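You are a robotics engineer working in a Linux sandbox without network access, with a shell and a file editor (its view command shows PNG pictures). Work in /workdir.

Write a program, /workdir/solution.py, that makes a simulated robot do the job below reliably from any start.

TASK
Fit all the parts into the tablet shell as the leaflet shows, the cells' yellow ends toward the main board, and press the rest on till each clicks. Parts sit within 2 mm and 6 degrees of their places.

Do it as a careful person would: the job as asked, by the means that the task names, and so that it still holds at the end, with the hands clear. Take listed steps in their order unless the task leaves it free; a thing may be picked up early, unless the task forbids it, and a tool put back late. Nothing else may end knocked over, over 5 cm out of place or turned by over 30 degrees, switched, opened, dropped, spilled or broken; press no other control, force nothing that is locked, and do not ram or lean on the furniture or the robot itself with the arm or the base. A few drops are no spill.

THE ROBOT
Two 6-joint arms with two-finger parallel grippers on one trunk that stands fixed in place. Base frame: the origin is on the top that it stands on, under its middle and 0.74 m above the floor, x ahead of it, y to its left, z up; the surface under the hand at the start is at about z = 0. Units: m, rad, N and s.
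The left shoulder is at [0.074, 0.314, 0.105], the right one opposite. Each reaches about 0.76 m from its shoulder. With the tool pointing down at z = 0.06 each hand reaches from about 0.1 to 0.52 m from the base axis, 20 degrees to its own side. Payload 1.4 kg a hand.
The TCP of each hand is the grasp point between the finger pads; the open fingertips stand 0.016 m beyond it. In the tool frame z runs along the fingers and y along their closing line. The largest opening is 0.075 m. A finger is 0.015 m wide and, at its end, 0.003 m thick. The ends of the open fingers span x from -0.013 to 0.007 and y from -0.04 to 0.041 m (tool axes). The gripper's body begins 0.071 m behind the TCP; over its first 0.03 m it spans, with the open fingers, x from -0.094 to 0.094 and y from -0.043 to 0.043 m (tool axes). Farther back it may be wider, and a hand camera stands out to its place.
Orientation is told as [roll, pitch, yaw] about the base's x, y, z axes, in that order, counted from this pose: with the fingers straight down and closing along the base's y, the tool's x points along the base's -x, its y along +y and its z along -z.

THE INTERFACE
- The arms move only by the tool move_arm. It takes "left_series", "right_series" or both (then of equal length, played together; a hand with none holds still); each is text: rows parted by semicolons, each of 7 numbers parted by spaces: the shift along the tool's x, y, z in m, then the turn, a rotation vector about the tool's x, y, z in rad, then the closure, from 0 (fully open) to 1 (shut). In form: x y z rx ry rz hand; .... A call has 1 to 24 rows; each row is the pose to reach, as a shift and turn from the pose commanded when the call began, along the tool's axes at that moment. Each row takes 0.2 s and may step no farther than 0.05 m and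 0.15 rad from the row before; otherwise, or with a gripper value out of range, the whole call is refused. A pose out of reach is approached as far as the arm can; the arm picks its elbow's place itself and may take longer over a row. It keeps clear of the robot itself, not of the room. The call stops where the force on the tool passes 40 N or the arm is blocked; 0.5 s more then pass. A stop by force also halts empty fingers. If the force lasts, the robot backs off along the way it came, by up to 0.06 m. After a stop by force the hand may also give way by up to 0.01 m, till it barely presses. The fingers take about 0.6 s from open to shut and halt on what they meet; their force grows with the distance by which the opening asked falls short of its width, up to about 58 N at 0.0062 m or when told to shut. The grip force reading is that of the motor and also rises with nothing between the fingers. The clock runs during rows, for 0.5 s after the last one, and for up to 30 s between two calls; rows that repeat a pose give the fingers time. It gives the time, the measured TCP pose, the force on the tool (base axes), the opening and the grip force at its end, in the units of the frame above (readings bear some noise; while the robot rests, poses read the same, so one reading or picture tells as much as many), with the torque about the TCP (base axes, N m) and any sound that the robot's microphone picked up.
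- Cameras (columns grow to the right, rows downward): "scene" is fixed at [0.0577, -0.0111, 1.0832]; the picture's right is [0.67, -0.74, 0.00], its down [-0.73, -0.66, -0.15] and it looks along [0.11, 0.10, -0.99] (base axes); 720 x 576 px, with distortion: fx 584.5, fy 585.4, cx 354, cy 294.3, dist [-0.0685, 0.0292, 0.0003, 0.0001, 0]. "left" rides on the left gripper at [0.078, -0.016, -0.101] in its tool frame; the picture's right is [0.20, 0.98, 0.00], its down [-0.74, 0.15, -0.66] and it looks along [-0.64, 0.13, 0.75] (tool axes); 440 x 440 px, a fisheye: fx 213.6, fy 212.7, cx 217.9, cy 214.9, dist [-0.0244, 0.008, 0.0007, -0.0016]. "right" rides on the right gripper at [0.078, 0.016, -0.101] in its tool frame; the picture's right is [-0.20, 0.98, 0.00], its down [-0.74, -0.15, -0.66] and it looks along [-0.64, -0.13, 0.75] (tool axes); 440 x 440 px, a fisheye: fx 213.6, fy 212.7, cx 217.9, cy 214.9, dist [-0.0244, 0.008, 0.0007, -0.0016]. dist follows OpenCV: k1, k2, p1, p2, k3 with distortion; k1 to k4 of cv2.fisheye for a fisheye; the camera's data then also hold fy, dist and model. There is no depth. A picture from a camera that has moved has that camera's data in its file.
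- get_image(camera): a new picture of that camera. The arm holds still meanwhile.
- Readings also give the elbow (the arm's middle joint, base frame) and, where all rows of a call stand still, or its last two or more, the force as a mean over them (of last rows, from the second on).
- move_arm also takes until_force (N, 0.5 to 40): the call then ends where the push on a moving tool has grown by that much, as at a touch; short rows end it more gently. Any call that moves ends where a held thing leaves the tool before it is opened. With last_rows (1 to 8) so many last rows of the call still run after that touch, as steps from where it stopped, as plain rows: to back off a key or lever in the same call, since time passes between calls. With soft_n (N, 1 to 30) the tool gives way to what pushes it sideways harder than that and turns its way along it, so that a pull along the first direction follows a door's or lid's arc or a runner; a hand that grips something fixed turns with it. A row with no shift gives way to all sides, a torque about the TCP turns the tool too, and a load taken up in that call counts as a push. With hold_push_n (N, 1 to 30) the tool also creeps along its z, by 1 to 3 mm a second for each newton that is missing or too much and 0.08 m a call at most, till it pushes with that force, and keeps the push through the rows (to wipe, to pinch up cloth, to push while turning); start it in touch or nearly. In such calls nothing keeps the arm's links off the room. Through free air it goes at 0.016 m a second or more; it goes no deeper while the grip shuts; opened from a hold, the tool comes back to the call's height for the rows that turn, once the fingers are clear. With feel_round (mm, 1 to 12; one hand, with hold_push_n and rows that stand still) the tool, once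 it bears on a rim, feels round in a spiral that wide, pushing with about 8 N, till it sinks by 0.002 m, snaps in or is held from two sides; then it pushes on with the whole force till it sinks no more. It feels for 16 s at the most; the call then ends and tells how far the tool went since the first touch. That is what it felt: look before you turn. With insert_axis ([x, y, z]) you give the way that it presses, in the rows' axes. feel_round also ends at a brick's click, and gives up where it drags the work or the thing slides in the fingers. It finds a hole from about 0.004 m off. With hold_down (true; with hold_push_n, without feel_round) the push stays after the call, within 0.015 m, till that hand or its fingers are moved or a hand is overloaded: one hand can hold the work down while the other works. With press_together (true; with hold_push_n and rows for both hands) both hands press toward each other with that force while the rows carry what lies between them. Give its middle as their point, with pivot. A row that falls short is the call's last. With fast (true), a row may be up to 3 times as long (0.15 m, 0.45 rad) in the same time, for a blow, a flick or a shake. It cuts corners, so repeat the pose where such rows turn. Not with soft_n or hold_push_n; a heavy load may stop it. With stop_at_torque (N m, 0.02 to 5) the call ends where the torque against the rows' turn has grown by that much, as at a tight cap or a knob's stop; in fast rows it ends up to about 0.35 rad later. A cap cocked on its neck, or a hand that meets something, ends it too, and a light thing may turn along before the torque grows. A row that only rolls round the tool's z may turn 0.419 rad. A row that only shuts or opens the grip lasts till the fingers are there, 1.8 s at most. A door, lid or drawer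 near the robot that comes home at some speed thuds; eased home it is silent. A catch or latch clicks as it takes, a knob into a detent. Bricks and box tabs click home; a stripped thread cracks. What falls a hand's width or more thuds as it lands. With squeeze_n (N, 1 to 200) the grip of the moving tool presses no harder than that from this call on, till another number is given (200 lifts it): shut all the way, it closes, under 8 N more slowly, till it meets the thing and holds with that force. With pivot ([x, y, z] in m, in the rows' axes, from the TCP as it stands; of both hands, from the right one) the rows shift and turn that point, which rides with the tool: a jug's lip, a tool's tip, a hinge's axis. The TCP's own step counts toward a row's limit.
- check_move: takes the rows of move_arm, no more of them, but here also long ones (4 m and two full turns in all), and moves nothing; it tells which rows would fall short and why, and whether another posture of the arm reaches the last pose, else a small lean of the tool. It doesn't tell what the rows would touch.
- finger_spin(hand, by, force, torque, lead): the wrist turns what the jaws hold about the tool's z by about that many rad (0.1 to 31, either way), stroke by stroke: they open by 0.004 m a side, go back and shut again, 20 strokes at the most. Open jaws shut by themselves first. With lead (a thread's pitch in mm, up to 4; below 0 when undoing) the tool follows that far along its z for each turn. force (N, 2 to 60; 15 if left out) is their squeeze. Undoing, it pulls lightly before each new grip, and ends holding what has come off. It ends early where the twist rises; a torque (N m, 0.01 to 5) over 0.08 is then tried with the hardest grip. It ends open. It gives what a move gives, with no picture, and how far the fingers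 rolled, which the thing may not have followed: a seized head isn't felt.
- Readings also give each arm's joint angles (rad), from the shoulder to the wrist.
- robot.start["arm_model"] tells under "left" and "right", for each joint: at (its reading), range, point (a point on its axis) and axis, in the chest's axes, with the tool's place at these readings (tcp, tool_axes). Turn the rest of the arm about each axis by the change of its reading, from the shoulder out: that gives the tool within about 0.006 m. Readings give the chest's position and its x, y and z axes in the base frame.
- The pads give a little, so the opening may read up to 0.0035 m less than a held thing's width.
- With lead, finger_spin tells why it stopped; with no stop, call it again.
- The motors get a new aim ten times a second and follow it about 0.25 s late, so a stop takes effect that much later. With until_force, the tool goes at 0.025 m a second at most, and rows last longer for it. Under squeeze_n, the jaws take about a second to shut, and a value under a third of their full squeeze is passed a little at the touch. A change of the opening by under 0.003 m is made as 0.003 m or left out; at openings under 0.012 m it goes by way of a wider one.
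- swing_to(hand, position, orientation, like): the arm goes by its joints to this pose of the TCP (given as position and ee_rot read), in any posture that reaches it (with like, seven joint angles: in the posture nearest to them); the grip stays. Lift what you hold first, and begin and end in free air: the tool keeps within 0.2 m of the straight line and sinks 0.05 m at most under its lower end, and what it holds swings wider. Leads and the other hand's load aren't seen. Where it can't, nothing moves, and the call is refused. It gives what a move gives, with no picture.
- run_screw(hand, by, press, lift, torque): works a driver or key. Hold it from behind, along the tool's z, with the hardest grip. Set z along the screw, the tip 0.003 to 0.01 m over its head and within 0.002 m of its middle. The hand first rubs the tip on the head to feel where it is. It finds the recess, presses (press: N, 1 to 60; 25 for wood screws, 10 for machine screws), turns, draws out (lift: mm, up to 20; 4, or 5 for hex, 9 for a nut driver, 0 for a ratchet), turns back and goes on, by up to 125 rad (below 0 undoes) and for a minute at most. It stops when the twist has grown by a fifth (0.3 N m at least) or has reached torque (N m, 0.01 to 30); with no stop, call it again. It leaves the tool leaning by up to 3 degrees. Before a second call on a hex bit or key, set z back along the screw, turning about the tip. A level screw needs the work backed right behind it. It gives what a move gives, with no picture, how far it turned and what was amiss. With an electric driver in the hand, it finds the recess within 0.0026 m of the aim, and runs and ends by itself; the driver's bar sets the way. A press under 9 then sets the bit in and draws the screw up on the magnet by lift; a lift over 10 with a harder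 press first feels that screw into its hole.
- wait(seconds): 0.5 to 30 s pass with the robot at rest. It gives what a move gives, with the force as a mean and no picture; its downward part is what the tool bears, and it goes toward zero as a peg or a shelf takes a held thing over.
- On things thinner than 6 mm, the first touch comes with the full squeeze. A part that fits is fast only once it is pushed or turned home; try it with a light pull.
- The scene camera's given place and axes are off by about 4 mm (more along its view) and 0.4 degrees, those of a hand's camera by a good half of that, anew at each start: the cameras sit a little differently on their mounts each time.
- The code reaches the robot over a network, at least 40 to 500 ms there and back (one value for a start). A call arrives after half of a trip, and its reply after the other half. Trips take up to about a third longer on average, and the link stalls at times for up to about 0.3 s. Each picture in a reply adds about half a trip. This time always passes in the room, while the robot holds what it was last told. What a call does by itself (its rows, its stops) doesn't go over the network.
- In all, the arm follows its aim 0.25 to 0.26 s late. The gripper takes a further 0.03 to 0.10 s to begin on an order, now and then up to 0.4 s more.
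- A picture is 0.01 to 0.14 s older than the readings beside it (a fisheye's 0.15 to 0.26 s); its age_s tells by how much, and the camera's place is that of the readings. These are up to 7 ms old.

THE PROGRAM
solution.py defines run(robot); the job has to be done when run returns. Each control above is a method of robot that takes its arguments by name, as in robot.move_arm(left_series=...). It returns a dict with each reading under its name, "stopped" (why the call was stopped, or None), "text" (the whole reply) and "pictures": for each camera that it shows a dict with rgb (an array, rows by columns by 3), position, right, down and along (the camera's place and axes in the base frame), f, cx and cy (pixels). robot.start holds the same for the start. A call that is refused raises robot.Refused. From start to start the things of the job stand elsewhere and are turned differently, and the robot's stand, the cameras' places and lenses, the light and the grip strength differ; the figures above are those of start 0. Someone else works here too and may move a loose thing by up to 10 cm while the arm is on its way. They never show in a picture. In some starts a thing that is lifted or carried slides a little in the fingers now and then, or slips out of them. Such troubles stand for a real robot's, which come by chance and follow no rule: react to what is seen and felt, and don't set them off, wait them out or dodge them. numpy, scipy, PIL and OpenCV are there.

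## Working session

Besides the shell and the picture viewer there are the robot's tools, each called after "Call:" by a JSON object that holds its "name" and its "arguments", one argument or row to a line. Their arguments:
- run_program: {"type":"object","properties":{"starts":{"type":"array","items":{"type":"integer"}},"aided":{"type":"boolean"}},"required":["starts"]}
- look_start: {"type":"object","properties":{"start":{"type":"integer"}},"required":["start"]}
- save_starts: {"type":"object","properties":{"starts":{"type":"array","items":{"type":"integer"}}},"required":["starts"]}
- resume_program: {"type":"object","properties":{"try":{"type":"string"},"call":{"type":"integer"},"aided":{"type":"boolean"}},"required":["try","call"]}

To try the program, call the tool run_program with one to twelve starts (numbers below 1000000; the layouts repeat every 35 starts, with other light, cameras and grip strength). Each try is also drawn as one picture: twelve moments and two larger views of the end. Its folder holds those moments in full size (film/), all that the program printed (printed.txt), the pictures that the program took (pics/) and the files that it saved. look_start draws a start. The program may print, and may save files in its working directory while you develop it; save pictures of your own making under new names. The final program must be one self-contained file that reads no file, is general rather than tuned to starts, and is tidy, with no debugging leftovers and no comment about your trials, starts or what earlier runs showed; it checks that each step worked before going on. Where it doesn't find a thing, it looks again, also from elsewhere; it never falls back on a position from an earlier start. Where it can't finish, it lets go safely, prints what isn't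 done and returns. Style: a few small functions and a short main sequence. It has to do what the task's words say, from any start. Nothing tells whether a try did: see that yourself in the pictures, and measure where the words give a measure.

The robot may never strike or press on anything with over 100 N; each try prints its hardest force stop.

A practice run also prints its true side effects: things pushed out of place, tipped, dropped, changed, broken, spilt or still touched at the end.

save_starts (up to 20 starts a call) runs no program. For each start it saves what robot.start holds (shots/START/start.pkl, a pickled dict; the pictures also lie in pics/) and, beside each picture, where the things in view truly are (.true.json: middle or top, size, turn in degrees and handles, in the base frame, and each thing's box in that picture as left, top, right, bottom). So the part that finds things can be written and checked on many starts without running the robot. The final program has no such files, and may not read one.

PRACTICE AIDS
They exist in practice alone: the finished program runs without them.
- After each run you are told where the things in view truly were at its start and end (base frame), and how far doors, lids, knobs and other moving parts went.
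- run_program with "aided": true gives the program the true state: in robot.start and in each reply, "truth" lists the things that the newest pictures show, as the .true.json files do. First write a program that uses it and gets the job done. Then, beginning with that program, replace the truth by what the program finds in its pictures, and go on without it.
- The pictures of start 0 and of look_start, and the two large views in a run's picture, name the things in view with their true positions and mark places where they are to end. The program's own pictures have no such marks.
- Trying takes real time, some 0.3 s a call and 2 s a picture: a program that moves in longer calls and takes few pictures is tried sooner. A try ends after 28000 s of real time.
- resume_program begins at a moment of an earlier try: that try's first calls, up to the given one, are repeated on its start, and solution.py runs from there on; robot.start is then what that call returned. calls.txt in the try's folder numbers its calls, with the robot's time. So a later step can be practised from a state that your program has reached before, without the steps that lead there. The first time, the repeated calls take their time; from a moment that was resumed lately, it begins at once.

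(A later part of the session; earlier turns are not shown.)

```bash
cd /workdir && cat src/p5_arm.py src/p6_bench.py
```

```text
# ---------------------------------------------------------------- arms

DOWN = np.diag([-1., 1, -1, 1])
TIP = flat(0, 0, .017)
OPEN = .075
JOINTS = [0, 1, 3, 4, 5, 6]
SLOP = np.array([2.5, 2.5, 2.5, 12, 12, 12])
CRUISE = .06
SQUEEZE = 18
MARGIN = .07
UPRIGHT = np.array([0, -.15, 1.1, .7, np.pi / 2, 0])


def camera_pose(picture):
    axes = np.transpose([picture['right'], picture['down'], picture['along']])
    return frame(picture['position'], Rotation.from_matrix(axes).as_matrix())


class Linkage(Body):
    """The tool where the joint readings put it once their unknown offsets are added."""

    def __init__(self, world, model, chest):
        super().__init__(world, None, np.eye(4), [60] * 6)
        axes, points = unit(np.array(model['axis'])[JOINTS]), np.array(model['point'])[JOINTS] + chest
        self.rest, self.limits = np.array(model['at'])[JOINTS], np.array(model['range'])[JOINTS].T
        self.limits[0, 2] = max(self.limits[0, 2], .25)
        self.tcp = frame(np.add(model['tcp'], chest), Rotation.from_matrix(np.transpose(model['tool_axes'])).as_matrix()) @ TIP
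        self.screws = np.zeros((6, 4, 4))
        self.screws[:, :3, :3] = np.cross(np.eye(3), axes[:, None])
        self.screws[:, :3, 3] = np.cross(points, axes)
        self.base, self.sense = points[0], np.sign(axes[0, 2])
        self.wrist = inv(self.tcp) @ [*points[4], 1]
        self.angles, self.offsets = self.rest, np.zeros(6)

    def nudge(self, step):
        self.offsets = self.offsets + step
        self.local, self.basis = self.forward(self.angles + self.offsets)

    def forward(self, angles):
        """Tool poses and Jacobians (tool axes) for any number of postures."""
        turn = (angles - self.rest)[..., None, None]
        links = np.eye(4) + np.sin(turn) * self.screws + (1 - np.cos(turn)) * (self.screws @ self.screws)
        pose, columns = np.broadcast_to(self.tcp, links.shape[:-3] + (4, 4)), []
        for k in reversed(range(6)):
            columns.insert(0, (inv(pose) @ self.screws[k] @ pose)[..., [0, 1, 2, 2, 0, 1], [3, 3, 3, 1, 2, 0]])
            pose = links[..., k, :, :] @ pose
        return pose, np.stack(columns, -1)

    def wrists(self, angles):
        """Where the outermost motor of the wrist is."""
        return self.forward(np.where(np.arange(6) == 5, self.rest, angles + self.offsets))[0] @ self.wrist

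    def inverse(self, goals, angles=None):
        """Joint readings that bring the fingertips to any number of poses, and what they miss them by.

        Where a joint meets its limit, the orientation gives way and not the position."""
        if angles is None:
            wrist = (goals @ [-.044, 0, -.187, 1])[..., :3] - self.base
            swing = np.arctan2(wrist[..., 1], wrist[..., 0])
            roll = (swing - np.arctan2(-goals[..., 0, 1], goals[..., 1, 1]) + np.pi) % (2 * np.pi) - np.pi
            angles = np.stack(np.broadcast_arrays(self.sense * swing, .4, 1.6, 1.1, np.pi / 2, self.sense * roll), -1)
        low, high, weight = self.limits[0] + MARGIN, self.limits[1] - MARGIN, np.repeat([1, .03], 3)
        for _ in range(25):
            angles = np.clip(angles, low, high)
            pose, jacobian = self.forward(angles + self.offsets)
            miss, free = twist(inv(pose) @ goals), True
            for _ in range(2):
                back = np.swapaxes(jacobian * weight[:, None] * free, -1, -2)
                normal = back @ np.swapaxes(back, -1, -2) + 1e-6 * np.eye(6)
                step = np.linalg.solve(normal, back @ (miss * weight)[..., None])[..., 0]
                free = np.where(step > 0, angles < high, angles > low)[..., None, :]
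            if abs(step).max() < 1e-5:
                break
            angles = angles + step / np.maximum(1, abs(step).max(-1, keepdims=True) / .4)
        return np.clip(angles, low, high), miss


class Arm:
    def __init__(self, robot, world, side, sounds):
        self.robot, self.world, self.side, self.sounds = robot, world, side, sounds
        start = robot.start
        self.links = Linkage(world, start['arm_model'][side], np.array(start['chest position']))
        self.tool = Body(world, self.links, np.eye(4), SLOP)
        self.fingers = [Body(world, self.tool, np.eye(4), [0] * 6, finger_shape(s)) for s in (-1, 1)]
        self.barred, self.parked, self.leant = [], False, False
        self.read(start)
        self.aim, self.opening = self.links.angles, self.width
        self.lag = np.array([[-3, -12, -5, -3, -4, -4.5], [3, 10, 6, 3, 4, 4.5]]) * MM
        self.camera = Camera(world, self.tool, inv(self.reading) @ camera_pose(start['pictures'][side]), [2.5] * 3 + [5] * 3)

    def read(self, reply):
        """Take over a reply's readings; the farther the arm went, the less is known of its play."""
        links, value = self.links, lambda name: np.array(reply[f'{self.side}_{name}'])
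        self.reading = frame(value('position'), Rotation.from_euler('xyz', value('ee_rot')).as_matrix()) @ DOWN @ TIP
        before, angles = links.angles, value('joint angles')[JOINTS]
        pose, jacobian = links.forward(angles)
        links.angles = angles + np.linalg.lstsq(jacobian, twist(inv(pose) @ self.reading), .01)[0] / 2
        links.nudge(0)
        keep, cov = min(.95, np.exp(-norm(links.angles - before))), self.world.cov
        cov[self.tool.slot] *= keep
        cov[:, self.tool.slot] *= keep
        self.tool.local = untwist(keep * twist(self.tool.local))
        self.tool.loosen(np.sqrt(1 - keep ** 2) * SLOP)
        self.width, self.force = float(value('grip_width')), value('contact_force')
        for finger, side in zip(self.fingers, (-1, 1)):
            finger.put(self.tool, flat(y=side * self.width / 2), [0, .2, 0, 0, 0, 0])
        for line in re.findall('heard: (.*)', reply['text']):
            self.sounds += re.findall('snap|pop', line)

    def posture(self, goals):
        """Joint readings at which the tool truly has these poses."""
        return self.links.inverse(goals @ inv(self.tool.local))[0]

    def series(self, steps):
        closure = np.clip(1 - self.opening / OPEN, 0, 1)
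        return {self.side + '_series': ';'.join(' '.join(f'{value:.6f}' for value in (*step, closure)) for step in steps)}

    def steps(self, postures):
        """The rows that lead from the present aim through these postures."""
        steps = twist(TIP @ inv(self.links.forward(self.aim)[0]) @ self.links.forward(np.array(postures))[0] @ inv(TIP))
        for before, turn in zip(steps[:, 3:], steps[1:, 3:]):
            if norm(turn - before) > np.pi:
                turn -= 2 * np.pi * unit(turn)
        return steps

    def send(self, steps, **options):
        """Play rows, each a shift and turn of the TCP; false if the call was stopped or fell short."""
        try:
            reply = self.robot.move_arm(**self.series(steps), **options)
        except self.robot.Refused:
            note('   ! refused [refused')  # dev
            return False
        self.read(reply)
        self.leant = bool(re.search('leant on|on something outside', reply['text']))
        return not (reply['stopped'] or self.leant or 'out of reach' in reply['text'])

    def play(self, postures):
        for k in range(0, len(postures), 24):
            steps, self.aim = self.steps(postures[k:k + 24]), postures[k:k + 24][-1]
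            if not self.send(steps):
                self.sync()
                return False
        return True

    def path(self, start, end, rows):
        """Postures from start to end, eased at both ends, within the size of a row."""
        while True:
            share = np.linspace(0, 1, rows + 1)[:, None]
            postures = start + (end - start) * (share - .5 * np.sin(2 * np.pi * share) / (2 * np.pi))
            poses = self.links.forward(postures)[0] @ inv(TIP)
            steps = twist(inv(poses[:-1]) @ poses[1:])
            sizes = np.c_[norm(steps[:, :3], axis=1) / .048, norm(steps[:, 3:], axis=1) / .145, abs(np.diff(postures, axis=0)) / .16]
            excess = sizes.max()
            if excess <= 1:
                return list(postures[1:])
            rows = max(rows + 1, int(rows * excess))

    def drive(self, targets, rows=1):
        """Move through these postures; the last aim lies beyond its own by what friction holds back."""
        travel = targets[-1] - ([self.links.angles] + targets)[-2]
        way, joints = np.sign(travel) * (abs(travel) > .001), np.arange(6)
        side = (way > 0).astype(int)
        lead = np.where(way == 0, self.lag.mean(0), self.lag[side, joints])
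        postures, start = [self.aim], self.links.angles
        for target in targets[:-1] + [targets[-1] + lead]:
            postures += self.path(postures[-1], target, rows)
        done = self.play(postures[1:])
        if done and abs(self.links.angles - self.aim).max() > .035:
            note('   late', self.links.angles - self.aim)  # dev
            done = self.play([self.aim] * 3) and abs(self.links.angles - self.aim).max() < .035
            if not done:
                self.sync()
        if self.leant:
            self.barred.append(targets[-1])
            self.play(self.path(self.aim, start, 2))
        if done and self.tool.pose()[2, 3] > .002:
            left = targets[-1] - self.links.angles
            gain = np.where(left * way > .8 * abs(travel), .8, .4)
            self.lag[side, joints] += gain * np.clip(left, -.006, .006) * (way != 0)
            self.lag = np.clip(self.lag, -.025, .025)
        return done

    def go(self, goal, rows=2):
        return self.drive([self.posture(goal)], rows)

    def route(self, goal):
        """Postures that rise, cross the table without swinging wide, and come down to a pose."""
        start, base = self.tool.pose(), self.links.base[:2]
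        if norm(twist(inv(start) @ goal) / [.03, .03, .1, .5, .5, .5]) < 1:
            return [self.posture(goal)]
        ends = np.array([raised(pose, max(0, CRUISE - pose[2, 3])) for pose in (start, goal)])
        first, last = self.posture(ends)
        share = np.linspace(0, 1, 2 + int(abs(last - first)[[0, 1]].max() / .35))[:, None]
        postures = first + (last - first) * share
        poses = self.links.forward(postures + self.links.offsets)[0]
        chord = poses[0, :3, 3] + (poses[-1, :3, 3] - poses[0, :3, 3]) * share
        out = poses[:, :2, 3] - base
        radius = np.minimum(norm(out, axis=1), np.maximum(.2, norm(chord[:, :2] - base, axis=1)))
        poses[:, :3, 3] = np.c_[base + unit(out) * radius[:, None], chord[:, 2]]
        return [*self.links.inverse(poses, postures)[0]] + [self.posture(goal)] * int(goal[2, 3] < CRUISE)

    def travel(self, goal):
        return self.drive(self.route(goal))

    def admits(self, goal):
        """Ask the robot whether it would bring the tool to a pose; what it won't is avoided from then on."""
        postures = [self.aim] + self.route(goal)
        postures = np.concatenate([np.linspace(a, b, 2 + int(abs(b - a).max() / .5))[1:] for a, b in zip(postures, postures[1:])])[-24:]
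        text = self.robot.check_move(**self.series(self.steps(postures)))['text']
        if re.search(rf'\b{len(postures)} \(row', text):
            self.barred.append(postures[-1])
            return False
        return True

    def grip(self, opening, squeeze=SQUEEZE):
        self.opening = opening
        return self.send(np.zeros((2, 6)), squeeze_n=squeeze)

    def push(self, force, shift=(0, 0, 0)):
        """Press straight down with the fingertips, and then drag them by a shift."""
        axes = self.tool.pose()[:3, :3]
        rows = np.outer([0, 0, 0, 0, .3, .7, 1, 1], [*shift @ axes, 0, 0, 0])
        return self.send(rows, hold_push_n=force, insert_axis=(-axes[2]).tolist())

    def ease(self):
        """Take the pressure off and come clear."""
        height = self.reading[2, 3]
        for _ in range(8):
            self.send([[*self.tool.pose()[2, :3] * rise, 0, 0, 0] for rise in (.015, .03, .045)])
            if self.reading[2, 3] > height + .012:
                break
        self.sync()

    def sync(self):
        """Command an absolute pose, so that the commanded pose is known again."""
        self.aim = self.links.angles
        pose = self.links.forward(self.aim)[0] @ inv(TIP) @ DOWN
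        with contextlib.suppress(self.robot.Refused):
            self.read(self.robot.swing_to(hand=self.side, position=pose[:3, 3].tolist(),
                                          orientation=Rotation.from_matrix(pose[:3, :3]).as_euler('xyz').tolist()))

    def park(self, parked):
        """Stand the arm upright, out of the other's way, or bring it down again."""
        folded = flat(*self.links.base[:2], .14) @ flat(.2) @ DOWN
        if parked and not self.parked:
            self.parked = self.travel(folded)
            if self.parked:
                self.drive([UPRIGHT])
        elif self.parked and not parked:
            self.parked = False
            self.drive([self.posture(folded)])

    def rest(self):
        self.read(self.robot.wait(seconds=.5))

    def view(self):
        time.sleep(.2)
        return View(self.robot.get_image(camera=self.side)['pictures'][self.side], self.camera)


# ---------------------------------------------------------------- what lies where

FOUND = .5
EVERYWHERE = [(.7, 0, FOUND), (.7, 1.5, FOUND), (.7, -1.5, .4)]
NEARBY = [(.11, 0, FOUND), (.14, 1.5, .42), (.22, -1.5, .35)]


class Unfinished(Exception):
    pass


class Thing(Body):
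    def __init__(self, world, name):
        super().__init__(world, None, np.eye(4), [0] * 6, SHAPES[name])
        self.name, self.found, self.seat, self.failed, self.decoys = name, False, None, [], []
        self.corners = np.concatenate([solid.corners for solid in self.solids])
        self.radius = norm(self.corners[:, :2], axis=1).max()
        self.faint = .15 if name in SHINY else .3
        self.basis = np.diag([1, 1, 1, 1, 1, name != 'motor'])

    def place(self):
        return self.pose()[:3, 3]


def headroom(points, things, margin=0):
    """How far each point can sink till it meets the table or one of the things."""
    room = points[..., 2].copy()
    for thing in things:
        pose = thing.pose()
        near = norm(points[..., :2] - pose[:2, 3], axis=-1) < thing.radius + margin
        for solid in thing.solids if near.any() else []:
            normals = solid.normals @ pose[:3, :3].T
            gap = (points[near] - pose[:3, 3]) @ normals.T - solid.offsets - margin * (abs(normals[:, 2]) < .7)
            up = normals[:, 2] >= 0
            meets = gap / (normals[:, 2] + np.where(up, 1e-6, -1e-6))
            enter, leave = meets[:, up].max(1), meets[:, ~up].min(1)
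            room[near] = np.minimum(room[near], np.where(enter <= leave, enter, np.inf))
    return room


class Bench:
    """The arms, the shell, the trays and the parts, and the ways to find and follow them."""

    def __init__(self, robot):
        self.robot, self.world, self.sounds = robot, World(), []
        self.arms = [Arm(robot, self.world, side, self.sounds) for side in ('left', 'right')]
        self.camera = Camera(self.world, None, camera_pose(robot.start['pictures']['scene']), [4, 4, 6, 7, 7, 7])
        self.shell, self.trays = Thing(self.world, 'shell'), [Thing(self.world, name) for name in STANDS]
        self.parts = []
        for tray in self.trays:
            for name, x, y, yaw in STANDS[tray.name]:
                self.parts.append(Thing(self.world, name))
                if name not in STREWN:
                    self.parts[-1].put(tray, flat(x * MM, y * MM, .012, np.radians(yaw)), [.4, .4, .1, 2, 2, 10])

    def known(self, but=None):
        return [thing for thing in [self.shell, *self.trays, *self.parts] if thing.found and thing is not but]

    def around(self, view):
        """The known things that are near enough to count in a picture, and the fingers."""
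        eye = view.camera.pose()[:3, 3]
        things = [thing for thing in self.known() if norm(thing.place()[:2] - eye[:2]) < thing.radius + 1.3 * eye[2]]
        return things + sum([arm.fingers for arm in self.arms if arm.camera is view.camera], [])

    def track(self, view, but, rough):
        """Fit the known things to a picture; gives the shell or tray that fills most of it if that doesn't match."""
        things, saved = self.around(view), self.world.save()
        wanted = [thing for thing in things if thing is not but]
        for attempt in range(3):
            sketch = fit(self.world, view, things, wanted, rough + attempt)
            marks = [(*sketch.support(stand), stand) for stand in [self.shell, *self.trays]] if sketch else [(0, 0, None)]
            share, points, stand = max(marks, key=lambda mark: mark[1])
            record('track', view, sketch, stand and stand.name, share, points)  # dev
            if share > .4 or points < 80 and (share > .25 or attempt == 2 or points < 30):
                view.known = sketch
                return None
            self.world.restore(saved)
        return stand

    def orient(self, view, but=None, rough=1):
        """Place a picture among the known things, searching for one that is not where it should be."""
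        stand = self.track(view, but, rough)
        if stand:
            before = self.world.save()
            if not self.find(stand, view, stand.place(), .14):
                return False
            pose, moved = stand.seen_from(view.camera), self.world.save()
            self.world.restore(before)
            if not self.world.tie(stand, view.camera, pose, [3, 3, 3, 15, 15, 15]):
                note('   moved', stand.name)  # dev
                self.world.restore(moved)
            stand = self.track(view, but, 1)
        return not stand

    def match(self, view, thing, rough):
        """Fit one thing, with what it carries, to a picture.

        Tells how well it is seen, at how many points, and how much that counts where it wasn't known to lie."""
        things = self.around(view)
        things += [thing] * (thing not in things)
        wanted = [other for other in things if other is thing or other.parent is thing]
        sketch = fit(self.world, view, things, wanted, rough)
        share, points = sketch.support(*wanted) if sketch else (0, 0)
        (likeness, visible), weight = sketch.likeness(thing) if points else (0, 0), 1
        if points and thing in self.parts:
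            weight = min(1, .25 + visible) ** 2 * (sketch.novelty(thing, view.known) if view.known else 1)
        record('match', view, sketch, thing.name, share, points, likeness, weight, *thing.place()[:2] * 1e3)  # dev
        return share * likeness, points, weight

    def look(self, arm, part, slack=None, rough=0):
        """Follow the hand and a part in a new picture; tells how well the part is seen, below 0 if nothing fits.

        A part that matches clearly better within the slack around its place is taken to have moved."""
        view = arm.view()
        if not self.orient(view, part, rough):
            arm.rest()
            return -1
        before = self.world.save()
        score, points, _ = self.match(view, part, 0)
        best, bar = self.world.save(), score + 2 / np.sqrt(points + 40)
        for _ in range(2):
            if slack and bar < .85:
                self.world.restore(before)
                part.loosen(slack)
                other = self.match(view, part, 2)[0]
                if other > bar:
                    note('   shifted', twist(inv(before[1][self.world.bodies.index(part)]['local']) @ part.local) * 1e3)  # dev
                    score, bar, best = other, other, self.world.save()
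        if slack and score < .7 and part.parent is not arm.tool:
            self.world.restore(before)
            other = self.find(part, view, part.place(), .04, max(FOUND, bar))
            if other:
                return other
        self.world.restore(best)
        return score

    def lay(self, thing, pose, eye):
        """Suppose a thing at a level pose, slid along the line of sight till it rests on what is known."""
        thing.found = True
        if thing not in self.parts:
            thing.put(None, pose, [15, 15, .5, 3, 3, 80])
            for part in self.parts:
                part.found |= part.parent is thing
            return
        guess = pose[:3, 3].copy()
        for _ in range(2):
            height = np.percentile(self.ground(thing, pose, .8)[1], 70)
            pose = frame(guess + (eye - guess) * (height - guess[2]) / (eye[2] - guess[2]), pose[:3, :3])
        thing.put(None, pose, [6, 6, 3, 90, 90, 100])

    def ground(self, part, pose, share):
        """Points on that share of a part's underside, and the height of what is known to lie below them."""
        ticks = np.linspace(-share, share, 11)
        footprint = part.corners.max(0) * list(itertools.product(ticks, ticks, [0]))
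        points = apply(pose, footprint)
        return footprint, points[:, 2] - headroom(points, self.known(part))

    def settle(self, part):
        """Suppose a part tilted as it would come to rest on what is under it."""
        x, y, _ = part.place()
        level = flat(x, y, 0, heading(part.pose()))
        footprint, height = self.ground(part, level, 1)
        plane = optimize.linprog([1, 0, 0], -np.c_[np.ones(len(height)), footprint[:, :2]], -height, bounds=(None, None)).x
        pitch, roll = np.arcsin(np.clip(plane[1:], -.7, .7))
        part.put(None, level @ frame((0, 0, plane[0]), (roll, -pitch, 0)), [3, 3, 1.5, 50, 50, 60])

    def allowed(self, thing, place):
        """False for places off the table, on the leaflet or taken by a like part."""
        if not self.shell.found:
            return .1 < place[0] < .5
        x, y, _ = apply(inv(self.shell.pose()), place)
        twins = [other for other in self.known(thing) if other.name == thing.name]
        left, far = (-.58, .3 if x < -.24 else .17) if thing.name in (*STREWN, *STANDS) else (-.42, .15)
        return (-.36 < y < far and left < x < .52
                and all(norm(twin.place()[:2] - place[:2]) > .8 * twin.corners.max(0)[:2].min() for twin in twins))

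    def find(self, thing, view, centre, reach, bar=FOUND):
        """Search a picture for a thing within reach of a place; tells how well it is seen, 0 if not above the bar."""
        eye, saved, best = view.camera.pose()[:3, 3], self.world.save(), (bar, None)
        if thing in self.parts:
            pitch, span = max(eye[2] / view.focal, thing.radius / 18), np.pi / SYMMETRY.get(thing.name, 2)
            guesses = search(view, thing.solids, centre, reach, pitch, .012, heading(thing.pose()) + np.array([-span, span]))
        else:
            load = [solid.moved(part.local) for part in self.parts if part.parent is thing for solid in part.solids]
            pitch = .007 if thing is self.shell else .004
            guesses = search(view, thing.solids + load, centre, reach, pitch, 0, (-2.5, -.6))
        guesses = [pose for _, pose in guesses if self.allowed(thing, pose[:3, 3])]
        for pose in guesses[:6] if thing in self.parts else guesses[:2] * 3:
            self.lay(thing, pose, eye)
            score, _, weight = self.match(view, thing, 2)
            score *= weight * .75 ** sum(norm(decoy - thing.place()) < thing.radius for decoy in thing.decoys)
            if score > best[0]:
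                best = score, self.world.save()
            self.world.restore(saved)
        if best[1] and thing in self.parts:
            self.world.restore(best[1])
            self.settle(thing)
            score, _, weight = self.match(view, thing, 1)
            if score * weight > .95 * best[0]:
                best = score * weight, self.world.save()
                note('   settled', thing.pose()[2, :2] * 1e3)  # dev
        if best[1]:
            self.world.restore(best[1])
            note('found', thing.name, 'score %.2f' % best[0], thing.place() * 1e3, np.degrees(heading(thing.pose())))  # dev
        return best[0] if best[1] else 0

    def use(self, arm):
        self.arms[1 - self.arms.index(arm)].park(True)
        arm.park(False)
        return arm

    def overlook(self, place, roll, close):
        """A picture of a place from above, by the nearer hand."""
        if not self.shell.found:
            place = np.clip(place, (.2, -.3), (.4, .3))
        arm = self.use(min(self.arms, key=lambda arm: norm(place - arm.links.base[:2])))
        base, radii = arm.links.base[:2], np.arange(.18, .45 if close else .35, .04)
        poses = np.array([flat(*base, .07 if close else .13, swing) @ flat(radius, 0, 0, roll) @ DOWN
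                          for swing in np.arange(-12, 13) / 6 for radius in radii])
        cost = 30 * norm(poses[:, :2, 3] - place - .04 * unit(place - base), axis=1)
        arm.opening = OPEN
        arm.travel(poses[np.argmin(cost + 3 * strain(self, arm, poses) if self.shell.found else cost)])
        return arm.view()

    def scene(self):
        return View(self.robot.get_image(camera='scene')['pictures']['scene'], self.camera)

    def views(self, place, reach, roll):
        """Pictures of all that lies within reach of a place."""
        shifts = np.array([(0, 0), (0, 1), (0, -1), (-1, .6), (-1, -.6), (0, 2), (-1, 1.6), (-1, -1.6)])
        for k, shift in enumerate(shifts[:8 if reach > .3 else 5]):
            yield self.overlook(place[:2] + shift * min(reach / 2, .22), roll, reach < .2)
            if k % 3 == 2 and reach > .3:
                yield self.scene()

    def seek(self, things, place, rounds):
        """Look around till all these things are found; each round has its reach, turn of the hand and bar."""
        for reach, roll, bar in rounds:
            for view in self.views(place, reach, roll):
                eye = view.camera.pose()[:3, 3]
                area = min((place, reach), (eye, 1.3 * eye[2]), key=lambda area: area[1])
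                for thing in things if self.orient(view) else []:
                    if not thing.found:
                        self.find(thing, view, *area, bar)
                if all(thing.found for thing in things):
                    return
        raise Unfinished(f'the {next(thing.name for thing in things if not thing.found)} is not found')

    def survey(self):
        for arm in self.arms:
            arm.sync()
            fit(self.world, arm.view(), arm.fingers, arm.fingers)
        self.seek([self.shell], np.array([.28, -.2]), EVERYWHERE)
        self.orient(self.scene())
        note('scene', self.shell.place() * 1e3, np.degrees(heading(self.shell.pose())))  # dev
        self.seek(self.trays + [part for part in self.parts if not part.parent], self.shell.place(), EVERYWHERE)
```

```bash
cd /workdir && cat src/p7_plan.py src/p8_job.py
```

```text
# ---------------------------------------------------------------- choosing a grip

HULL = np.array([(.076, 0, -.14, 1), (-.01, .064, -.09, 1), (-.01, -.064, -.09, 1), (-.056, 0, -.13, 1)])
BULK = np.array([.015, .03, .03, .06, .055])
GAP, EDGE = .0035, .005
Way = collections.namedtuple('Way', 'cost arm grip width shallow mark target')


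def strain(bench, arm, poses):
    """Cost of bringing the tool to each pose and just above it: infinite out of reach, high near obstacles."""
    links, both = arm.links, np.array([poses, raised(poses, .015)])
    angles, miss = links.inverse(both)
    reached = ((norm(miss[..., :3], axis=-1) < MM) & (norm(miss[..., 3:], axis=-1) < .01)).all(0)
    spare = np.minimum(angles - links.limits[0], links.limits[1] - angles).min((0, -1))
    hull = np.concatenate([np.swapaxes(poses @ HULL.T, -1, -2), links.wrists(angles[0])[..., None, :]], -2)[..., :3]
    x, y, z = np.moveaxis(apply(inv(bench.shell.pose()), hull), -1, 0)
    base = np.where(z < .19, .085 - norm(hull[..., :2] - links.base[:2], axis=-1), -1)
    post, wall, table = .08 - norm(hull[..., :2] - (-.04, 0), axis=-1), x - .5, .02 - z
    leaflet, rack = np.minimum(y - .18 - .25 * z, .26 - abs(x - .04)), np.minimum(y - .16 - .6 * z, -.4 - x)
    crowded = np.maximum(0, (np.max([base, post, wall, table, leaflet, rack], 0) + BULK).max(-1))
    reached &= (wall + BULK).max(-1) < .024
    for posture in arm.barred:
        reached &= norm((angles[0] - posture) / [.1, .1, .1, .1, .1, .3], axis=-1) > 1
    return np.where(reached, 12 * np.maximum(0, .2 - spare) + 150 * crowded, np.inf)


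def finger_room(poses, widths, gap, things):
    """How far the tool can sink from each pose, with the fingers anywhere from widths apart to gap wider a side."""
    rings = [(x, y, 0) for x in (-.0053, -.0018, .0018, .0053) for y in np.linspace(0, gap + .0028, 3)]
    rings += [(x, y, z) for x, z in ((-.0085, -.004), (-.012, -.008), (-.017, -.013)) for y in (.001, gap + .0035)]
    points = np.array(rings) + np.multiply.outer(widths, [0, .5, 0])[..., None, :]
    points = np.concatenate([points, points * [1, -1, 1]], -2)
    points = points @ np.swapaxes(poses[..., :3, :3], -1, -2) + poses[..., None, :3, 3]
    return headroom(points, things, .0007).min(-1)


def grips(bench, part):
    """Ways to take a part as it lies: tool poses in its axes, widths, whether the tips must touch down, marks, costs."""
    ways = itertools.product(enumerate(HANDLES[part.name]), (0, 2), np.arange(-5, 4) / 10, (0, -.15, .15))
    poses, sizes, marks, costs = [], [], [], []
    for (k, (x, y, quarter, *size)), half, lean, roll in ways:
        if lean < -.25 or not roll:
            poses.append(flat(x * MM, y * MM, 0, (quarter + half) * np.pi / 2) @ frame(turn=(roll, lean, 0)) @ DOWN)
            sizes.append(size)
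            marks.append((k, half, lean > .15))
            costs.append(4 * abs(lean) + 12 * lean ** 2 + 25 * abs(roll) + .06 * np.hypot(x, y) + .01 * size[0]
                         + 1.5 * part.failed.count(marks[-1]))
    poses, (widths, top, lowest) = np.array(poses), np.transpose(sizes) * MM
    dip = .0053 * abs(poses[:, 2, 0])
    ground = -finger_room(part.pose() @ poses, widths, GAP, bench.known(part)) - max(0, -part.place()[2])
    ground = np.maximum(ground, lowest + dip)
    bite = top + dip - ground
    shallow = bite < .004
    poses[:, 2, 3] = np.where(shallow, ground, np.maximum(top - .0045 + dip / 2, ground + .0007))
    return poses, widths, shallow, marks, costs + np.maximum(0, .003 - bite) * 700 + 4 * (bite < .0016) + 8 * (bite < .0005)


def release_height(bench, part, target, poses, widths):
    """How high above a target the part is let go, so that the fingers stay clear."""
    return np.maximum(.0033, .0012 - finger_room(target @ poses, widths, .002, bench.known(part)))


def pressing(bench, point):
    """The arm and the turn of its tool for pressing on a point with the lower edge of the fingertips."""
    ways = list(itertools.product(np.arange(16) * np.pi / 8, (-.12, -.25, -.4, -.55, .12, .25)))
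    poses = np.array([flat(*point, yaw) @ frame(turn=(0, lean, 0)) @ DOWN @ flat(np.sign(lean) * EDGE) for yaw, lean in ways])
    while True:
        costs = [strain(bench, arm, poses) + np.array([5 * abs(lean) + (lean > 0) for _, lean in ways]) + 3 * arm.parked
                 + norm(twist(inv(arm.tool.pose()) @ poses)[:, 3:], axis=1) for arm in bench.arms]
        a, k = np.unravel_index(np.argmin(costs), np.shape(costs))
        if costs[a][k] == np.inf:
            raise Unfinished('a seat is out of reach')
        if bench.use(bench.arms[a]).admits(poses[k]):
            return bench.arms[a], flat(*-point) @ poses[k]


def free_seats(bench, part):
    seats = [flat(*np.array(seat) * MM) for seat in SEATS[part.name]]
    taken = [other.seat for other in bench.parts if other.seat is not None and other is not part]
    return [seat for seat in seats if not any(np.allclose(seat, other) for other in taken)]


def resting_spots(bench, part):
    """Free places on the table in front of the shell, in the shell's axes."""
    shell = bench.shell.pose()
    spots = [flat(x, -.097 - part.radius, 0, yaw) for x in np.arange(-2, 3) * .06 for yaw in np.arange(8) * np.pi / 4]
    ring = np.array(list(itertools.product(np.linspace(-1, 1, 9), np.linspace(-1, 1, 9), [0]))) * (part.corners.max(0) + .012)
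    points = np.array([apply(shell @ spot, ring) for spot in spots])
    free = (headroom(points, bench.known(part)) > points[..., 2] - MM).all(1)
    for x, y, _ in [(0, 0, 0)] + [arm.links.base for arm in bench.arms]:
        free &= (norm(points[..., :2] - (x, y), axis=-1) > (.11 if y else .06)).all(1)
    return [spot for spot, ok in zip(spots, free) if ok]


def cheapest(bench, part):
    """The cheapest way to take a part to a seat, or to a spot to regrip it at."""
    poses, widths, shallow, marks, costs = grips(bench, part)
    shell, seats, ways = bench.shell.pose(), free_seats(bench, part), [Way(np.inf, *[None] * 6)]
    picks = {arm: costs + strain(bench, arm, part.pose() @ poses) + .5 * arm.parked for arm in bench.arms}

    def offer(targets, extras):
        for arm, pick in picks.items():
            best = np.argsort(pick)[:min(np.isfinite(pick).sum(), 1500 // len(targets))]
            if len(best):
                total = pick[best] + strain(bench, arm, shell @ np.array(targets)[:, None] @ poses[best])
                for target, extra, row in zip(targets, extras, total):
                    row = row + 300 * release_height(bench, part, shell @ target, poses[best], widths[best])
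                    k = best[row.argmin()]
                    ways.append(Way(row.min() + extra, arm, poses[k], widths[k], shallow[k], marks[k], target))

    offer(seats, [0] * len(seats))
    spots = resting_spots(bench, part) if min(way.cost for way in ways) > 5 and seats[0][2, 3] < .02 else []
    if spots:
        plain = poses[(np.array(marks)[:, 0] < 2) & (poses[:, 2, 2] < -.99)]
        onward = [strain(bench, arm, shell @ np.array(spots)[:, None] @ plain)
                  + strain(bench, arm, shell @ np.array(seats)[:, None] @ plain).min(0) for arm in bench.arms]
        offer(spots, 3 + np.min(onward, (0, 2)))
    return min(ways, key=lambda way: way.cost)


def plan(bench, part):
    """The cheapest way that the robot agrees to."""
    while True:
        way = cheapest(bench, part)
        if way.cost == np.inf:
            raise Unfinished(f'the {part.name} is out of reach')
        note('  plan %.1f' % way.cost, way.arm.side, 'lean %.2f' % way.grip[2, 0], way.mark, way.shallow, way.target[:3, 3] * 1e3)  # dev
        if all(bench.use(way.arm).admits(pose @ way.grip) for pose in (part.pose(), bench.shell.pose() @ way.target)):
            return way


# ---------------------------------------------------------------- the job

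NUDGED, SLID = [3, 3, 1.5, 60, 60, 100], [1.5, 1.5, 3, 120, 120, 40]


def close_in(bench, arm, part, goal, tolerance, tries):
    """Move and look till the tool, or the part that it holds, is where the goal wants it; false if it won't get there."""
    held = part.parent is arm.tool
    for attempt in range(tries + 4):
        if not arm.go(goal()):
            return False
        part.loosen([.03, .03, .1, 3, 3, 3] if held else [.15, .15, .1, 3, 3, 3])
        seen = bench.look(arm, part, SLID if held else None)
        point = part.local if held else np.eye(4)
        miss = twist(inv(goal() @ point) @ arm.tool.pose() @ point) / MM
        note('   miss', miss, '%.2f' % seen)  # dev
        if 0 <= seen < part.faint / 4 and not held:
            return False
        if seen >= 0 and (abs(miss) < np.array(tolerance) * (1 + attempt / 10 + (attempt >= tries) / 2)).all():
            return True
    return False


def approach(bench, part):
    """Bring a hand over a part and choose a way to take it as it is seen from there; None if it is not there."""
    for _ in range(4):
        way, before = plan(bench, part), part.pose()
        way.arm.opening = min(OPEN, way.width + .02)
        way.arm.travel(raised(before @ way.grip, .045))
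        part.loosen([1, 1, .2, 10, 10, 25])
        if bench.look(way.arm, part, [8, 8, 2, 80, 80, 150], 1) < part.faint:
            return None
        if norm(twist(inv(before) @ part.pose()) / [.006, .006, .002, .06, .06, .1]) < 1.5:
            break
    return way


def clasp(bench, part, way):
    """Close the fingers; tells where the part sits between them, seen while it still lies at its known height."""
    arm, closing = way.arm, way.grip[:3, 1]
    off = twist(inv(part.pose()) @ arm.tool.pose() @ inv(way.grip))
    if way.shallow:
        arm.push(min(22, 5 + 5 * len(part.failed)))
    arm.grip(0)
    note('   closed', arm.width, off * 1e3, 'plan z %.1f' % (way.grip[2, 3] * 1e3), arm.force)  # dev
    if abs(arm.width - way.width) > .003:
        arm.grip(min(OPEN, way.width + 2 * GAP))
        return None
    part.nudge(np.r_[closing * (closing @ off[:3]), 0, 0, off[5]])
    part.loosen([.6, .6, .05, 8, 8, 15])
    bench.look(arm, part, rough=1)
    note('   clasp', twist(way.grip @ part.seen_from(arm.tool)) * 1e3)  # dev
    return part.seen_from(arm.tool)


def pick(bench, part, way):
    """Take a part and lift it; false unless it is in the fingers."""
    arm, above = way.arm, lambda height: lambda: raised(part.pose() @ way.grip, height)
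    arm.grip(min(OPEN, way.width + 2 * GAP + .001))
    if not (close_in(bench, arm, part, above(.011), [1.3, 1.3, 3, 40, 40, 40], 4)
            and close_in(bench, arm, part, above(.002 * way.shallow), [2, 1.5, 1.3 + way.shallow, 60, 60, 40], 2)):
        return False
    held = clasp(bench, part, way)
    if way.shallow:
        arm.ease()
    else:
        arm.go(raised(arm.tool.pose(), .035), 4)
    if held is not None and holds(way):
        part.put(arm.tool, held, [.15, .15, .5, 25, 25, 10])
    return part.parent is arm.tool


def place(bench, part, way):
    """Carry the held part to just over its target; false if it doesn't get there."""
    arm, target = way.arm, lambda: bench.shell.pose() @ way.target
    above = lambda height: lambda: raised(target() @ inv(part.local), height)
    if not arm.travel(above(.03)()) or not holds(way):
        return False
    seen = bench.look(arm, part, SLID, 1)
    height = release_height(bench, part, target(), inv(part.local), way.width)
    note('   in hand', twist(way.grip @ part.local) * 1e3, 'release', height, '%.2f' % seen)  # dev
    slack = 3 if not way.target[2, 3] else .35 if part.name == 'cell' else .5
    return (close_in(bench, arm, part, above(height + .005), [2, 2, 3, 60, 60, 60], 2) and
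            close_in(bench, arm, part, above(height), [slack, slack, 1.2, 40, 40, slack / part.radius], 10))


def holds(way):
    return way.arm.width > way.width - .003


def lower(bench, part, way):
    """Bring a held part straight down till it is just clear of what lies below."""
    arm, others = way.arm, bench.known(part)
    footprint, height = bench.ground(part, part.pose(), 1)
    room = min(*apply(part.pose(), footprint)[:, 2] - height, finger_room(arm.tool.pose(), way.width, .002, others))
    arm.go(raised(arm.tool.pose(), min(0, .004 - room)), 4)


def release(bench, part, way):
    """Open as wide as there is room, come clear and see where the part lies; false if it is not seen."""
    arm, tool = way.arm, way.arm.tool.pose()
    note('   drop', holds(way) and offset(bench, part, way.target))  # dev
    gaps = [gap for gap in (.006, .004, .003) if finger_room(tool, way.width, gap, bench.known(part)) > 0
            and finger_room(tool, way.width + 2 * gap, 0, [part]) > -MM]
    if holds(way) and norm(offset(bench, part, way.target)[:2]) < 5:
        pose = part.seen_from(bench.shell)
        part.put(bench.shell, flat(*pose[:2, 3], way.target[2, 3] + MM, heading(pose)), [1, 1, 1, 25, 25, 25])
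    else:
        bench.settle(part)
    arm.grip(min(OPEN, way.width + 2 * max(gaps, default=.002)))
    arm.go(raised(arm.tool.pose(), .022))
    return bench.look(arm, part, NUDGED, 1) > part.faint / 2


def carry(bench, part):
    """Take a part to its seat or a place to regrip it; false if it is then not seen."""
    way = approach(bench, part)
    if not way:
        part.decoys.append(part.place())
        return False
    part.last = part.place()
    if not pick(bench, part, way):
        part.failed.append(way.mark)
        way.arm.go(raised(part.pose() @ way.grip, .03))
        part.loosen([2, 2, .5, 30, 30, 60])
        return True
    if not any(place(bench, part, way) for _ in range(3) if holds(way)) and holds(way):
        lower(bench, part, way)
    part.last = part.place()
    return release(bench, part, way)


def offset(bench, part, seat):
    return twist(inv(bench.shell.pose() @ seat) @ part.pose()) / MM


def seat_near(bench, part):
    """The seat that a part lies squarely in or just beside, if any."""
    for seat in free_seats(bench, part):
        off = offset(bench, part, seat)
        if norm(off[:2]) < 6 and (abs(off[5]) < 80 or part.name == 'motor'):
            return seat


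def hover(bench, part, spot):
    """Bring shut fingertips just over a spot of a part; gives their arm, or None if they don't get there."""
    point = lambda: apply(part.pose(), [*np.array(spot) * MM, .01])
    arm, turn = pressing(bench, point() - [0, 0, .007])

    def above():
        pose = flat(*point()) @ turn
        return raised(pose, .003 - finger_room(pose, 0, 0, bench.known()))

    arm.opening = 0
    arm.travel(raised(above(), .02))
    arm.grip(0)
    part.loosen([.5, .5, .2, 5, 5, 15])
    bench.look(arm, part, NUDGED if part.seat is None else None, 1)
    note('   laid', offset(bench, part, min(free_seats(bench, part), key=lambda seat: norm(offset(bench, part, seat)[:2]))))  # dev
    if seat_near(bench, part) is not None and close_in(bench, arm, part, above, [1, 1, 2, 90, 90, 90], 5):
        return arm


def slide(bench, arm, part):
    """Drag a part under the fingertips till it lies in its seat; false if it doesn't get there."""
    for attempt in range(9):
        seat = seat_near(bench, part)
        if seat is None:
            return False
        miss = ((bench.shell.pose() @ seat)[:3, 3] - part.place()) * [1, 1, 0]
        if norm(miss) < (.0007 if attempt else .0011):
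            return True
        arm.push(4, miss)
        part.nudge(np.r_[miss @ part.pose()[:3, :3] / 2, 0, 0, 0])
        part.loosen([1 + 500 * norm(miss)] * 2 + [.3, 10, 10, 20])
        bench.look(arm, part, NUDGED, 1)
        note('   slid', offset(bench, part, seat), arm.force)  # dev
    return norm(miss) < .0015


def press(bench, part, spot):
    """Press a spot of a part, ever harder, till it clicks; a cell is only slid into its seat."""
    arm, heard = hover(bench, part, spot), len(bench.sounds)
    if arm is None:
        return
    if (part.seat is not None or slide(bench, arm, part)) and part.name != 'cell':
        for force in (13, 22, 30, 30):
            if 'snap' in bench.sounds[heard:] or not arm.push(force):
                break
            note('   press', spot, force, arm.force, bench.sounds[heard:])  # dev
    arm.ease()
    if 'snap' not in bench.sounds[heard:]:
        part.loosen([.7, .7, .7, 20, 20, 20])
        bench.look(arm, part, NUDGED, 1)


def fitted(bench, part, heard):
    """True if a part is in a seat: a cell lying flat in it, anything else having clicked since so many sounds."""
    seat = seat_near(bench, part)
    if seat is not None and part.name == 'cell':
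        return (abs(offset(bench, part, seat)) < [.9, .9, 1.2, 20, 20, 25]).all()
    return seat is not None and bench.sounds[heard:][-1:] == ['snap']


def fasten(bench, part, heard):
    """If a part lies at a seat, get it home; true if it is then fitted."""
    note('   lies', offset(bench, part, min(free_seats(bench, part), key=lambda seat: norm(offset(bench, part, seat)[:2]))))  # dev
    for spot in PRESS.get(part.name, [(0, 0)] * 2):
        if seat_near(bench, part) is not None and not fitted(bench, part, heard):
            press(bench, part, spot)
    if not fitted(bench, part, heard):
        return False
    part.seat = seat_near(bench, part)
    part.put(bench.shell, part.seat, [.3, .3, .2, 3, 3, 8])
    bench.look(next(arm for arm in bench.arms if not arm.parked), part, rough=1)
    note('   DONE', part.name, offset(bench, part, part.seat))  # dev
    return True


def fit_in(bench, part):
    """Get one part into a seat, however often it has to be found and taken again."""
    part.last, heard = part.place(), len(bench.sounds)
    for attempt in range(15):
        note('PART', part.name, attempt)  # dev
        if not carry(bench, part):
            part.found = False
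            bench.seek([part], part.last, NEARBY + EVERYWHERE * (part.name in STREWN))
        if fasten(bench, part, heard):
            return
    raise Unfinished(f'the {part.name} does not stay in its seat')


def secure(bench, last):
    """Press again, nearest first, as long as a part that has clicked is heard to have come loose."""
    latched = [part for part in bench.parts if part.seat is not None and part.name != 'cell']
    loose = lambda: bench.sounds.count('snap') - bench.sounds.count('pop') < len(latched)
    for part in sorted(latched, key=lambda part: norm(part.place() - last.place())):
        if loose():
            note('SECURE', part.name)  # dev
            press(bench, part, PRESS.get(part.name, [(0, 0)])[0])
    if loose():
        raise Unfinished('a part has come loose')


def assemble(bench):
    for name in SEATS:
        for part in sorted((part for part in bench.parts if part.name == name), key=lambda part: -part.place()[2]):
            fit_in(bench, part)
            secure(bench, part)


def run(robot):
    bench = Bench(robot)
    try:
        bench.survey()
        assemble(bench)
    except Unfinished as trouble:
        print(f'Stopped, as {trouble}. Not fitted:', ', '.join(part.name for part in bench.parts if part.seat is None))
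    for arm in bench.arms:
        arm.park(True)
```

```bash
cd /workdir && cat dev/t64.py && cat dev/rl.py && cat ed.py && cat dev/t63.py && ls runs | tail -20 && python3 ls.py 025
```

```text
from rl import *
import sys,collections
np.set_printoptions(precision=2,suppress=True,linewidth=200)
def cases(runs):
    """(name, Run, call, fit record, true local pose, parent name, stage)"""
    for r in runs:
      for d in sorted(glob.glob('/workdir/runs/%03d_start*'%r)):
        R=Run(r,d.split('start')[1]); name=None; first={}
        for f in R.fits:
            if f[0]=='match': first.setdefault((f[1].get('call'),f[4]),f)
        for l in open(d+'/log.txt'):
            w=l.split()
            if len(w)<3 or not w[0].isdigit(): continue
            c=int(w[0])
            if w[2]=='PART': name=' '.join(w[3:-1]); stage='tray' if w[-1]=='0' else None; n=0
            if w[2]=='closed': stage=None
            if (w[2]=='miss' and stage and n<2 or w[2]=='DONE') and (c,name) in first:
                f=first[c,name]; n+=1
                own=[b for b in f[6] if b[0]==name and abs(b[2][0,3]*1e3-f[5][4])<.01 and abs(b[2][1,3]*1e3-f[5][5])<.01]
                if not own or own[0][3] in(None,'tool'): continue
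                b=own[0]
                opts=[flat(*np.array(s)*MM) for s in SEATS[name]] if b[3]=='shell' else [flat(x*MM,y*MM,.012,np.radians(a)) for k,x,y,a in STANDS[b[3]] if k==name]
                yield name,R,c,f,min(opts,key=lambda T:norm(T[:3,3]-b[4][:3,3])),b[3],b[1]
if __name__=='__main__':
    D=collections.defaultdict(list)
    for name,R,c,f,T,par,slot in cases([23,24,25]):
        w,v,B,_=R.case(c,f=f); P=[b for b in B if b.id==slot][0]; S=[b for b in B if b.name==par][0]
        pose=S.pose()@T; pose[:3,:3]=P.pose()[:3,:3]; P.put(None,pose,[1,1,0,0,0,20])
        sk=fit(w,v,B,[P],0)
        if sk is None: continue
        e=(P.pose()[:3,3]-pose[:3,3])*1e3; fw=unit((pose[:3,3]-v.camera.pose()[:3,3])*[1,1,0])
        D[name,par=='shell'].append([e@fw,e@np.cross([0,0,1],fw),sk.support(P)[0]])
    for k in sorted(D): print(k[0].ljust(15),'seat' if k[1] else 'tray',len(D[k]),np.median(D[k],0),np.std(D[k],0))
from dv import *
import core,glob,json
core.note=print; core.record=lambda *a:0
class Run:
    def __init__(s,run,start):
        s.dir=glob.glob(f'/workdir/runs/{run:03d}_start{start}')[0]; s.calls,s.fits=pickle.load(open(s.dir+'/log.pkl','rb'))
        s.by={}
        for f in s.fits: s.by[f[1].get('call',0)]=f
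    def rgb(s,call):
        if not hasattr(s,'files'): s.files=dict(zip([i+1 for i,c in enumerate(s.calls) if c[0]=='get_image'],sorted(glob.glob(s.dir+'/pics/*.png'),key=lambda f:int(f.split('/')[-1].split('_')[0]))[3:]))
        return cv2.imread(s.files[call])[...,::-1].copy()
    def truth(s,call): return s.calls[call-1][2].get('truth')
    def case(s,call,shapes=None,f=None):
        """world with camera fixed and each body free at its logged pose"""
        what,pic,gain,cam,name,a,bodies=f or s.by[call]; w=World(); C=Camera(w,None,cam,[0]*6); C.gain=gain; B=[]; k=-1
        for n,slot,pose,parent,local in bodies:
            b=Body(w,None,pose,[0]*6,finger_shape(k) if n=='finger' else (shapes or SHAPES)[n]); b.name=b.kind=n; b.was=parent; b.id=slot; B.append(b)
            if n=='finger': k=1
        return w,View({**pic,'rgb':s.rgb(call)},C),B,name
def wire(v,B,wanted,k=4,pad=14,bright=1,draw=True,size=None):
    sk=Sketch(v,B); sk.trace(wanted); sk.compare(2,.25); sk.pull(np.zeros(len(sk.points)),.5)
    uv=v.project(np.concatenate([apply(inv(v.camera.pose())@b.pose(),np.concatenate([s.corners for s in b.solids])) for b in wanted]))
    lo=np.maximum(0,uv.min(0)-pad).astype(int); hi=np.minimum(np.array(v.free.shape[::-1]),uv.max(0)+pad).astype(int)
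    if size: k=max(1,int(size/max(hi-lo)))
    return overlay(sk if draw else None,k,(*lo,*hi),v,bright)
G='/workdir/src/p1_geometry.py'; S='/workdir/src/p2_shapes.py'; W='/workdir/src/p3_belief.py'; V='/workdir/src/p4_vision.py'; F='/workdir/src/p4b_search.py'
A='/workdir/src/p5_arm.py'; B='/workdir/src/p6_bench.py'; P='/workdir/src/p7_plan.py'; J='/workdir/src/p8_job.py'
def sub(p,a,b,n=1):
    s=open(p).read(); assert a in s,(p,a); open(p,'w').write(s.replace(a,b,n))
def between(p,a,b,new):
    s=open(p).read(); i=s.index(a); j=s.index(b,i) if b else len(s); open(p,'w').write(s[:i]+new+s[j:])
from rl import *
import sys
ims=[]
def draw(r,s,c,name,local,size=430):
    R=Run(r,s); f=min([f for f in R.fits if f[0]=='match' and f[4]==name],key=lambda f:abs(f[1].get('call',0)-c)); c=f[1]['call']; print(c)
    w,v,B,_=R.case(c,f=f); P=[b for b in B if b.name==name][0]; par=[b for b in B if b.name==P.was][0]
    P.local=par.pose()@flat(*np.array(local)*MM)
    C=np.concatenate([x.corners for x in P.solids]); uv=v.project(apply(inv(v.camera.pose())@P.pose(),C))
    lo=(uv.min(0)-7).astype(int); hi=(uv.max(0)+8).astype(int); k=int(size/max(hi-lo))
    im=cv2.resize(v.picture['rgb'][lo[1]:hi[1],lo[0]:hi[0]],None,None,k,k,cv2.INTER_CUBIC); im=np.clip(im*(255/np.percentile(im,99)),0,255).astype(np.uint8)
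    for i,p in enumerate(uv): cv2.circle(im,tuple(((p-lo+.5)*k-.5).round().astype(int).tolist()),3,(255,0,0) if i>=4 else (0,0,255),-1)
    return im
for a in eval(sys.argv[1]): ims.append(draw(*a))
save('a',grid(ims,3))
018_start71
019_start71
020_start71
021_start71
022_start71
022_start78
023_start71
023_start78
024_start140
024_start144
024_start146
024_start150
024_start160
024_start174
025_start181
025_start184
025_start187
025_start190
025_start193
025_start194
181 | 26:mabo R3 f | 36:mabo R2 c !left LOST f | 60:mabo | 102:chbo R2 cdsss !reachs !reachs !reachs !reachs !reachs !reachs | 161:chbo | 198:ce R6 cdsssssss+ | 251:ce R1 c !left LOST | 270:ce R1 | 297:mo R2 cdsspP+ | 347:laca R1 cd fssssssssssssssssss | 455:laca | 496:smca R3 cdssssssP+ | 545:sp R1 cdsssssss | 593:sp R1 c | 608:sp R1 c | 622:sp R2 cdssspP+ | 668:sp R1 cdssssssssspP+ | 720:sp R1 cdsssssppP+ | 786:sp R8 !chk R10 !chk R11 !chk R12 !chk R14 !chk R14 !chk R14 !chk R14 f R14 !chk R14 !chk R14 !chk R14 f | 817:sp R14 R15 cd | 850:sp R12 c !reachdssssssssspp !reachpP+ | 932:loca R1 cdsssssssss+ | 986:shca R1 cdsssssss | 1046:shca R8 c !popd f | 1079:shca R1 c !left | 1096:shca R1 c | 1113:shca R1 cdss | 1164:shca R15 cdppppspppp | 1221:shca R16 cd | 1256:shca R3 cdpppppppp | 1317:shca R2 cds fs f | 1361:shca R7 c !left LOST | 1432:shca R1 R5 c | 1453:shca R1 cdsss | 1503:shca R2 R2 c | 1526:shca R8 c | 1542:shca R9 R3 c END1564
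184 | 22:mabo R4 c !left !left | 37:mabo R4 | 82:chbo R5 cd | 108:chbo | 143:ce R3~ c !left | 163:ce L4~ | 194:ce R4 c !left | 218:ce R5 c~ !left LOST | 245:ce R5~~ | 256:ce R6 c !left | 274:ce R8 c !left | 296:ce R9 c !left LOST f | 319:ce R9 c~ !left LOST f | 339:ce R9 c !left | 357:ce R11~ | 378:ce R21~ | 389:ce L22~ c | 409:ce L23 c | 426:ce R21~ END441
187 |  !reach f f | 23:mabo L5 !chk L5 !chk L6 L1 cdssssssssspppppppp | 141:mabo | 182:chbo L1 cdssssssssspP+ | 245:ce L3 c !left LOST | 264:ce | 292:ce L3 cdsssssssss+ | 347:mo L1 cdspP+ | 385:laca L1 cdssssssssspP+ | 455:smca L1 cdssssssssspppppppp | 539:smca L1 c~dppppsssssssss | 656:smca R2~s fs | 707:smca L7 cdsss fs | 770:smca | 816:sp L1 cdsssssssssssspP+ | 885:sp L1 cdssssssssssssssssss | 972:sp | 1007:sp L1 cdsssspP+ | 1058:sp L1 cdspP+ | 1099:loca L3~ c~ !left !left LOST fsssssssssssssssssspppp | 1192:loca L2 L1 cdpppppppp | 1253:loca L1 cdppppssssssssspppp | 1330:loca L2 c~dsssssssppppsspppp | 1454:loca L1 L1 c | 1471:loca L1 L1 L8 c | 1500:loca L18 c | 1515:loca L19 L10 | 1531:loca L18 f | 1539:loca L3 c | 1554:loca L3 c | 1569:loca L7 L4 f | 1593:loca L12 f | 1601:loca R6 !chk R7 !chk L14 !chk L14 !chk L14 !chk L15 !chk L15 !chk L16 !chk L16 !chk L17 !chk L17 !chk L18 !chk L19 !chk L19 !chk L22 !chk R23 !chk R22 !chk L24 !chk R24 !chk R24 !chk L38 !chk L38 !chk L41 !chk L41 !chk L41 !chk L42 !chk L45 !chk END1648
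190 | 22:mabo | 57:chbo | 96:ce | 121:ce | 156:mo R1 cdssssssssssssssssss | 241:mo R1 csssssssspppp f | 286:mo | 323:laca | 362:smca | 401:sp | 437:sp R1~ c~dpP+ | 492:sp | 530:sp R1 cdspP+ | 569:loca R1 cdssssssP+ | 614:shca R1 cdssssssssssssssssss | 699:shca | 744:lori | 781:shri | 826:shri | 861:sp R2 cdP+ END894
193 | 17:mabo R3 !chk R4 c~dsssssspP+ | 115:chbo | 158:ce R2 R3 cdsssssssss+ | 219:ce R2~ | 232:ce R2 cdsssss+ | 295:mo R1 cdsp !force+ | 342:laca R1 cdspppppppp | 398:laca | 433:smca R1 cdssssssssspppppppp | 504:smca | 547:sp R1 cdssssssssspP+ | 634:sp R1 cdssssssssssssssssss | 717:sp | 751:sp R1 cdsssssspP+ | 851:sp R1 cdssssssssssssssssspP+ | 938:loca R1 cdssssssssssssss | 1025:loca R1 csss | 1055:loca R1 f R6 c !popdsssssssssp !'heard: snap, snap']
P+ | 1135:shca R1 cdsssssssssppppsssss | 1212:shca R1 c | 1229:shca R1 R1 c fsssssssss | 1276:shca R1 c~~dssssssssssssspppp | 1441:shca R16 c !left | 1470:shca R18 f | 1484:shca R2 c | 1499:shca R2 c | 1515:shca R3 R2 c | 1534:shca R3 c | 1551:shca R4 c | 1568:shca R5 c | 1583:shca R6 c | 1598:shca R7 c | 1613:shca R7 END1627
194 | 16:mabo | 59:chbo | 98:ce | 124:ce R4~ R4~ f moved c~d | 163:ce | 200:mo R4 !chk R6 !chk R8 !chk R10 !chk R10 !chk R10 !chk R10 END250
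```

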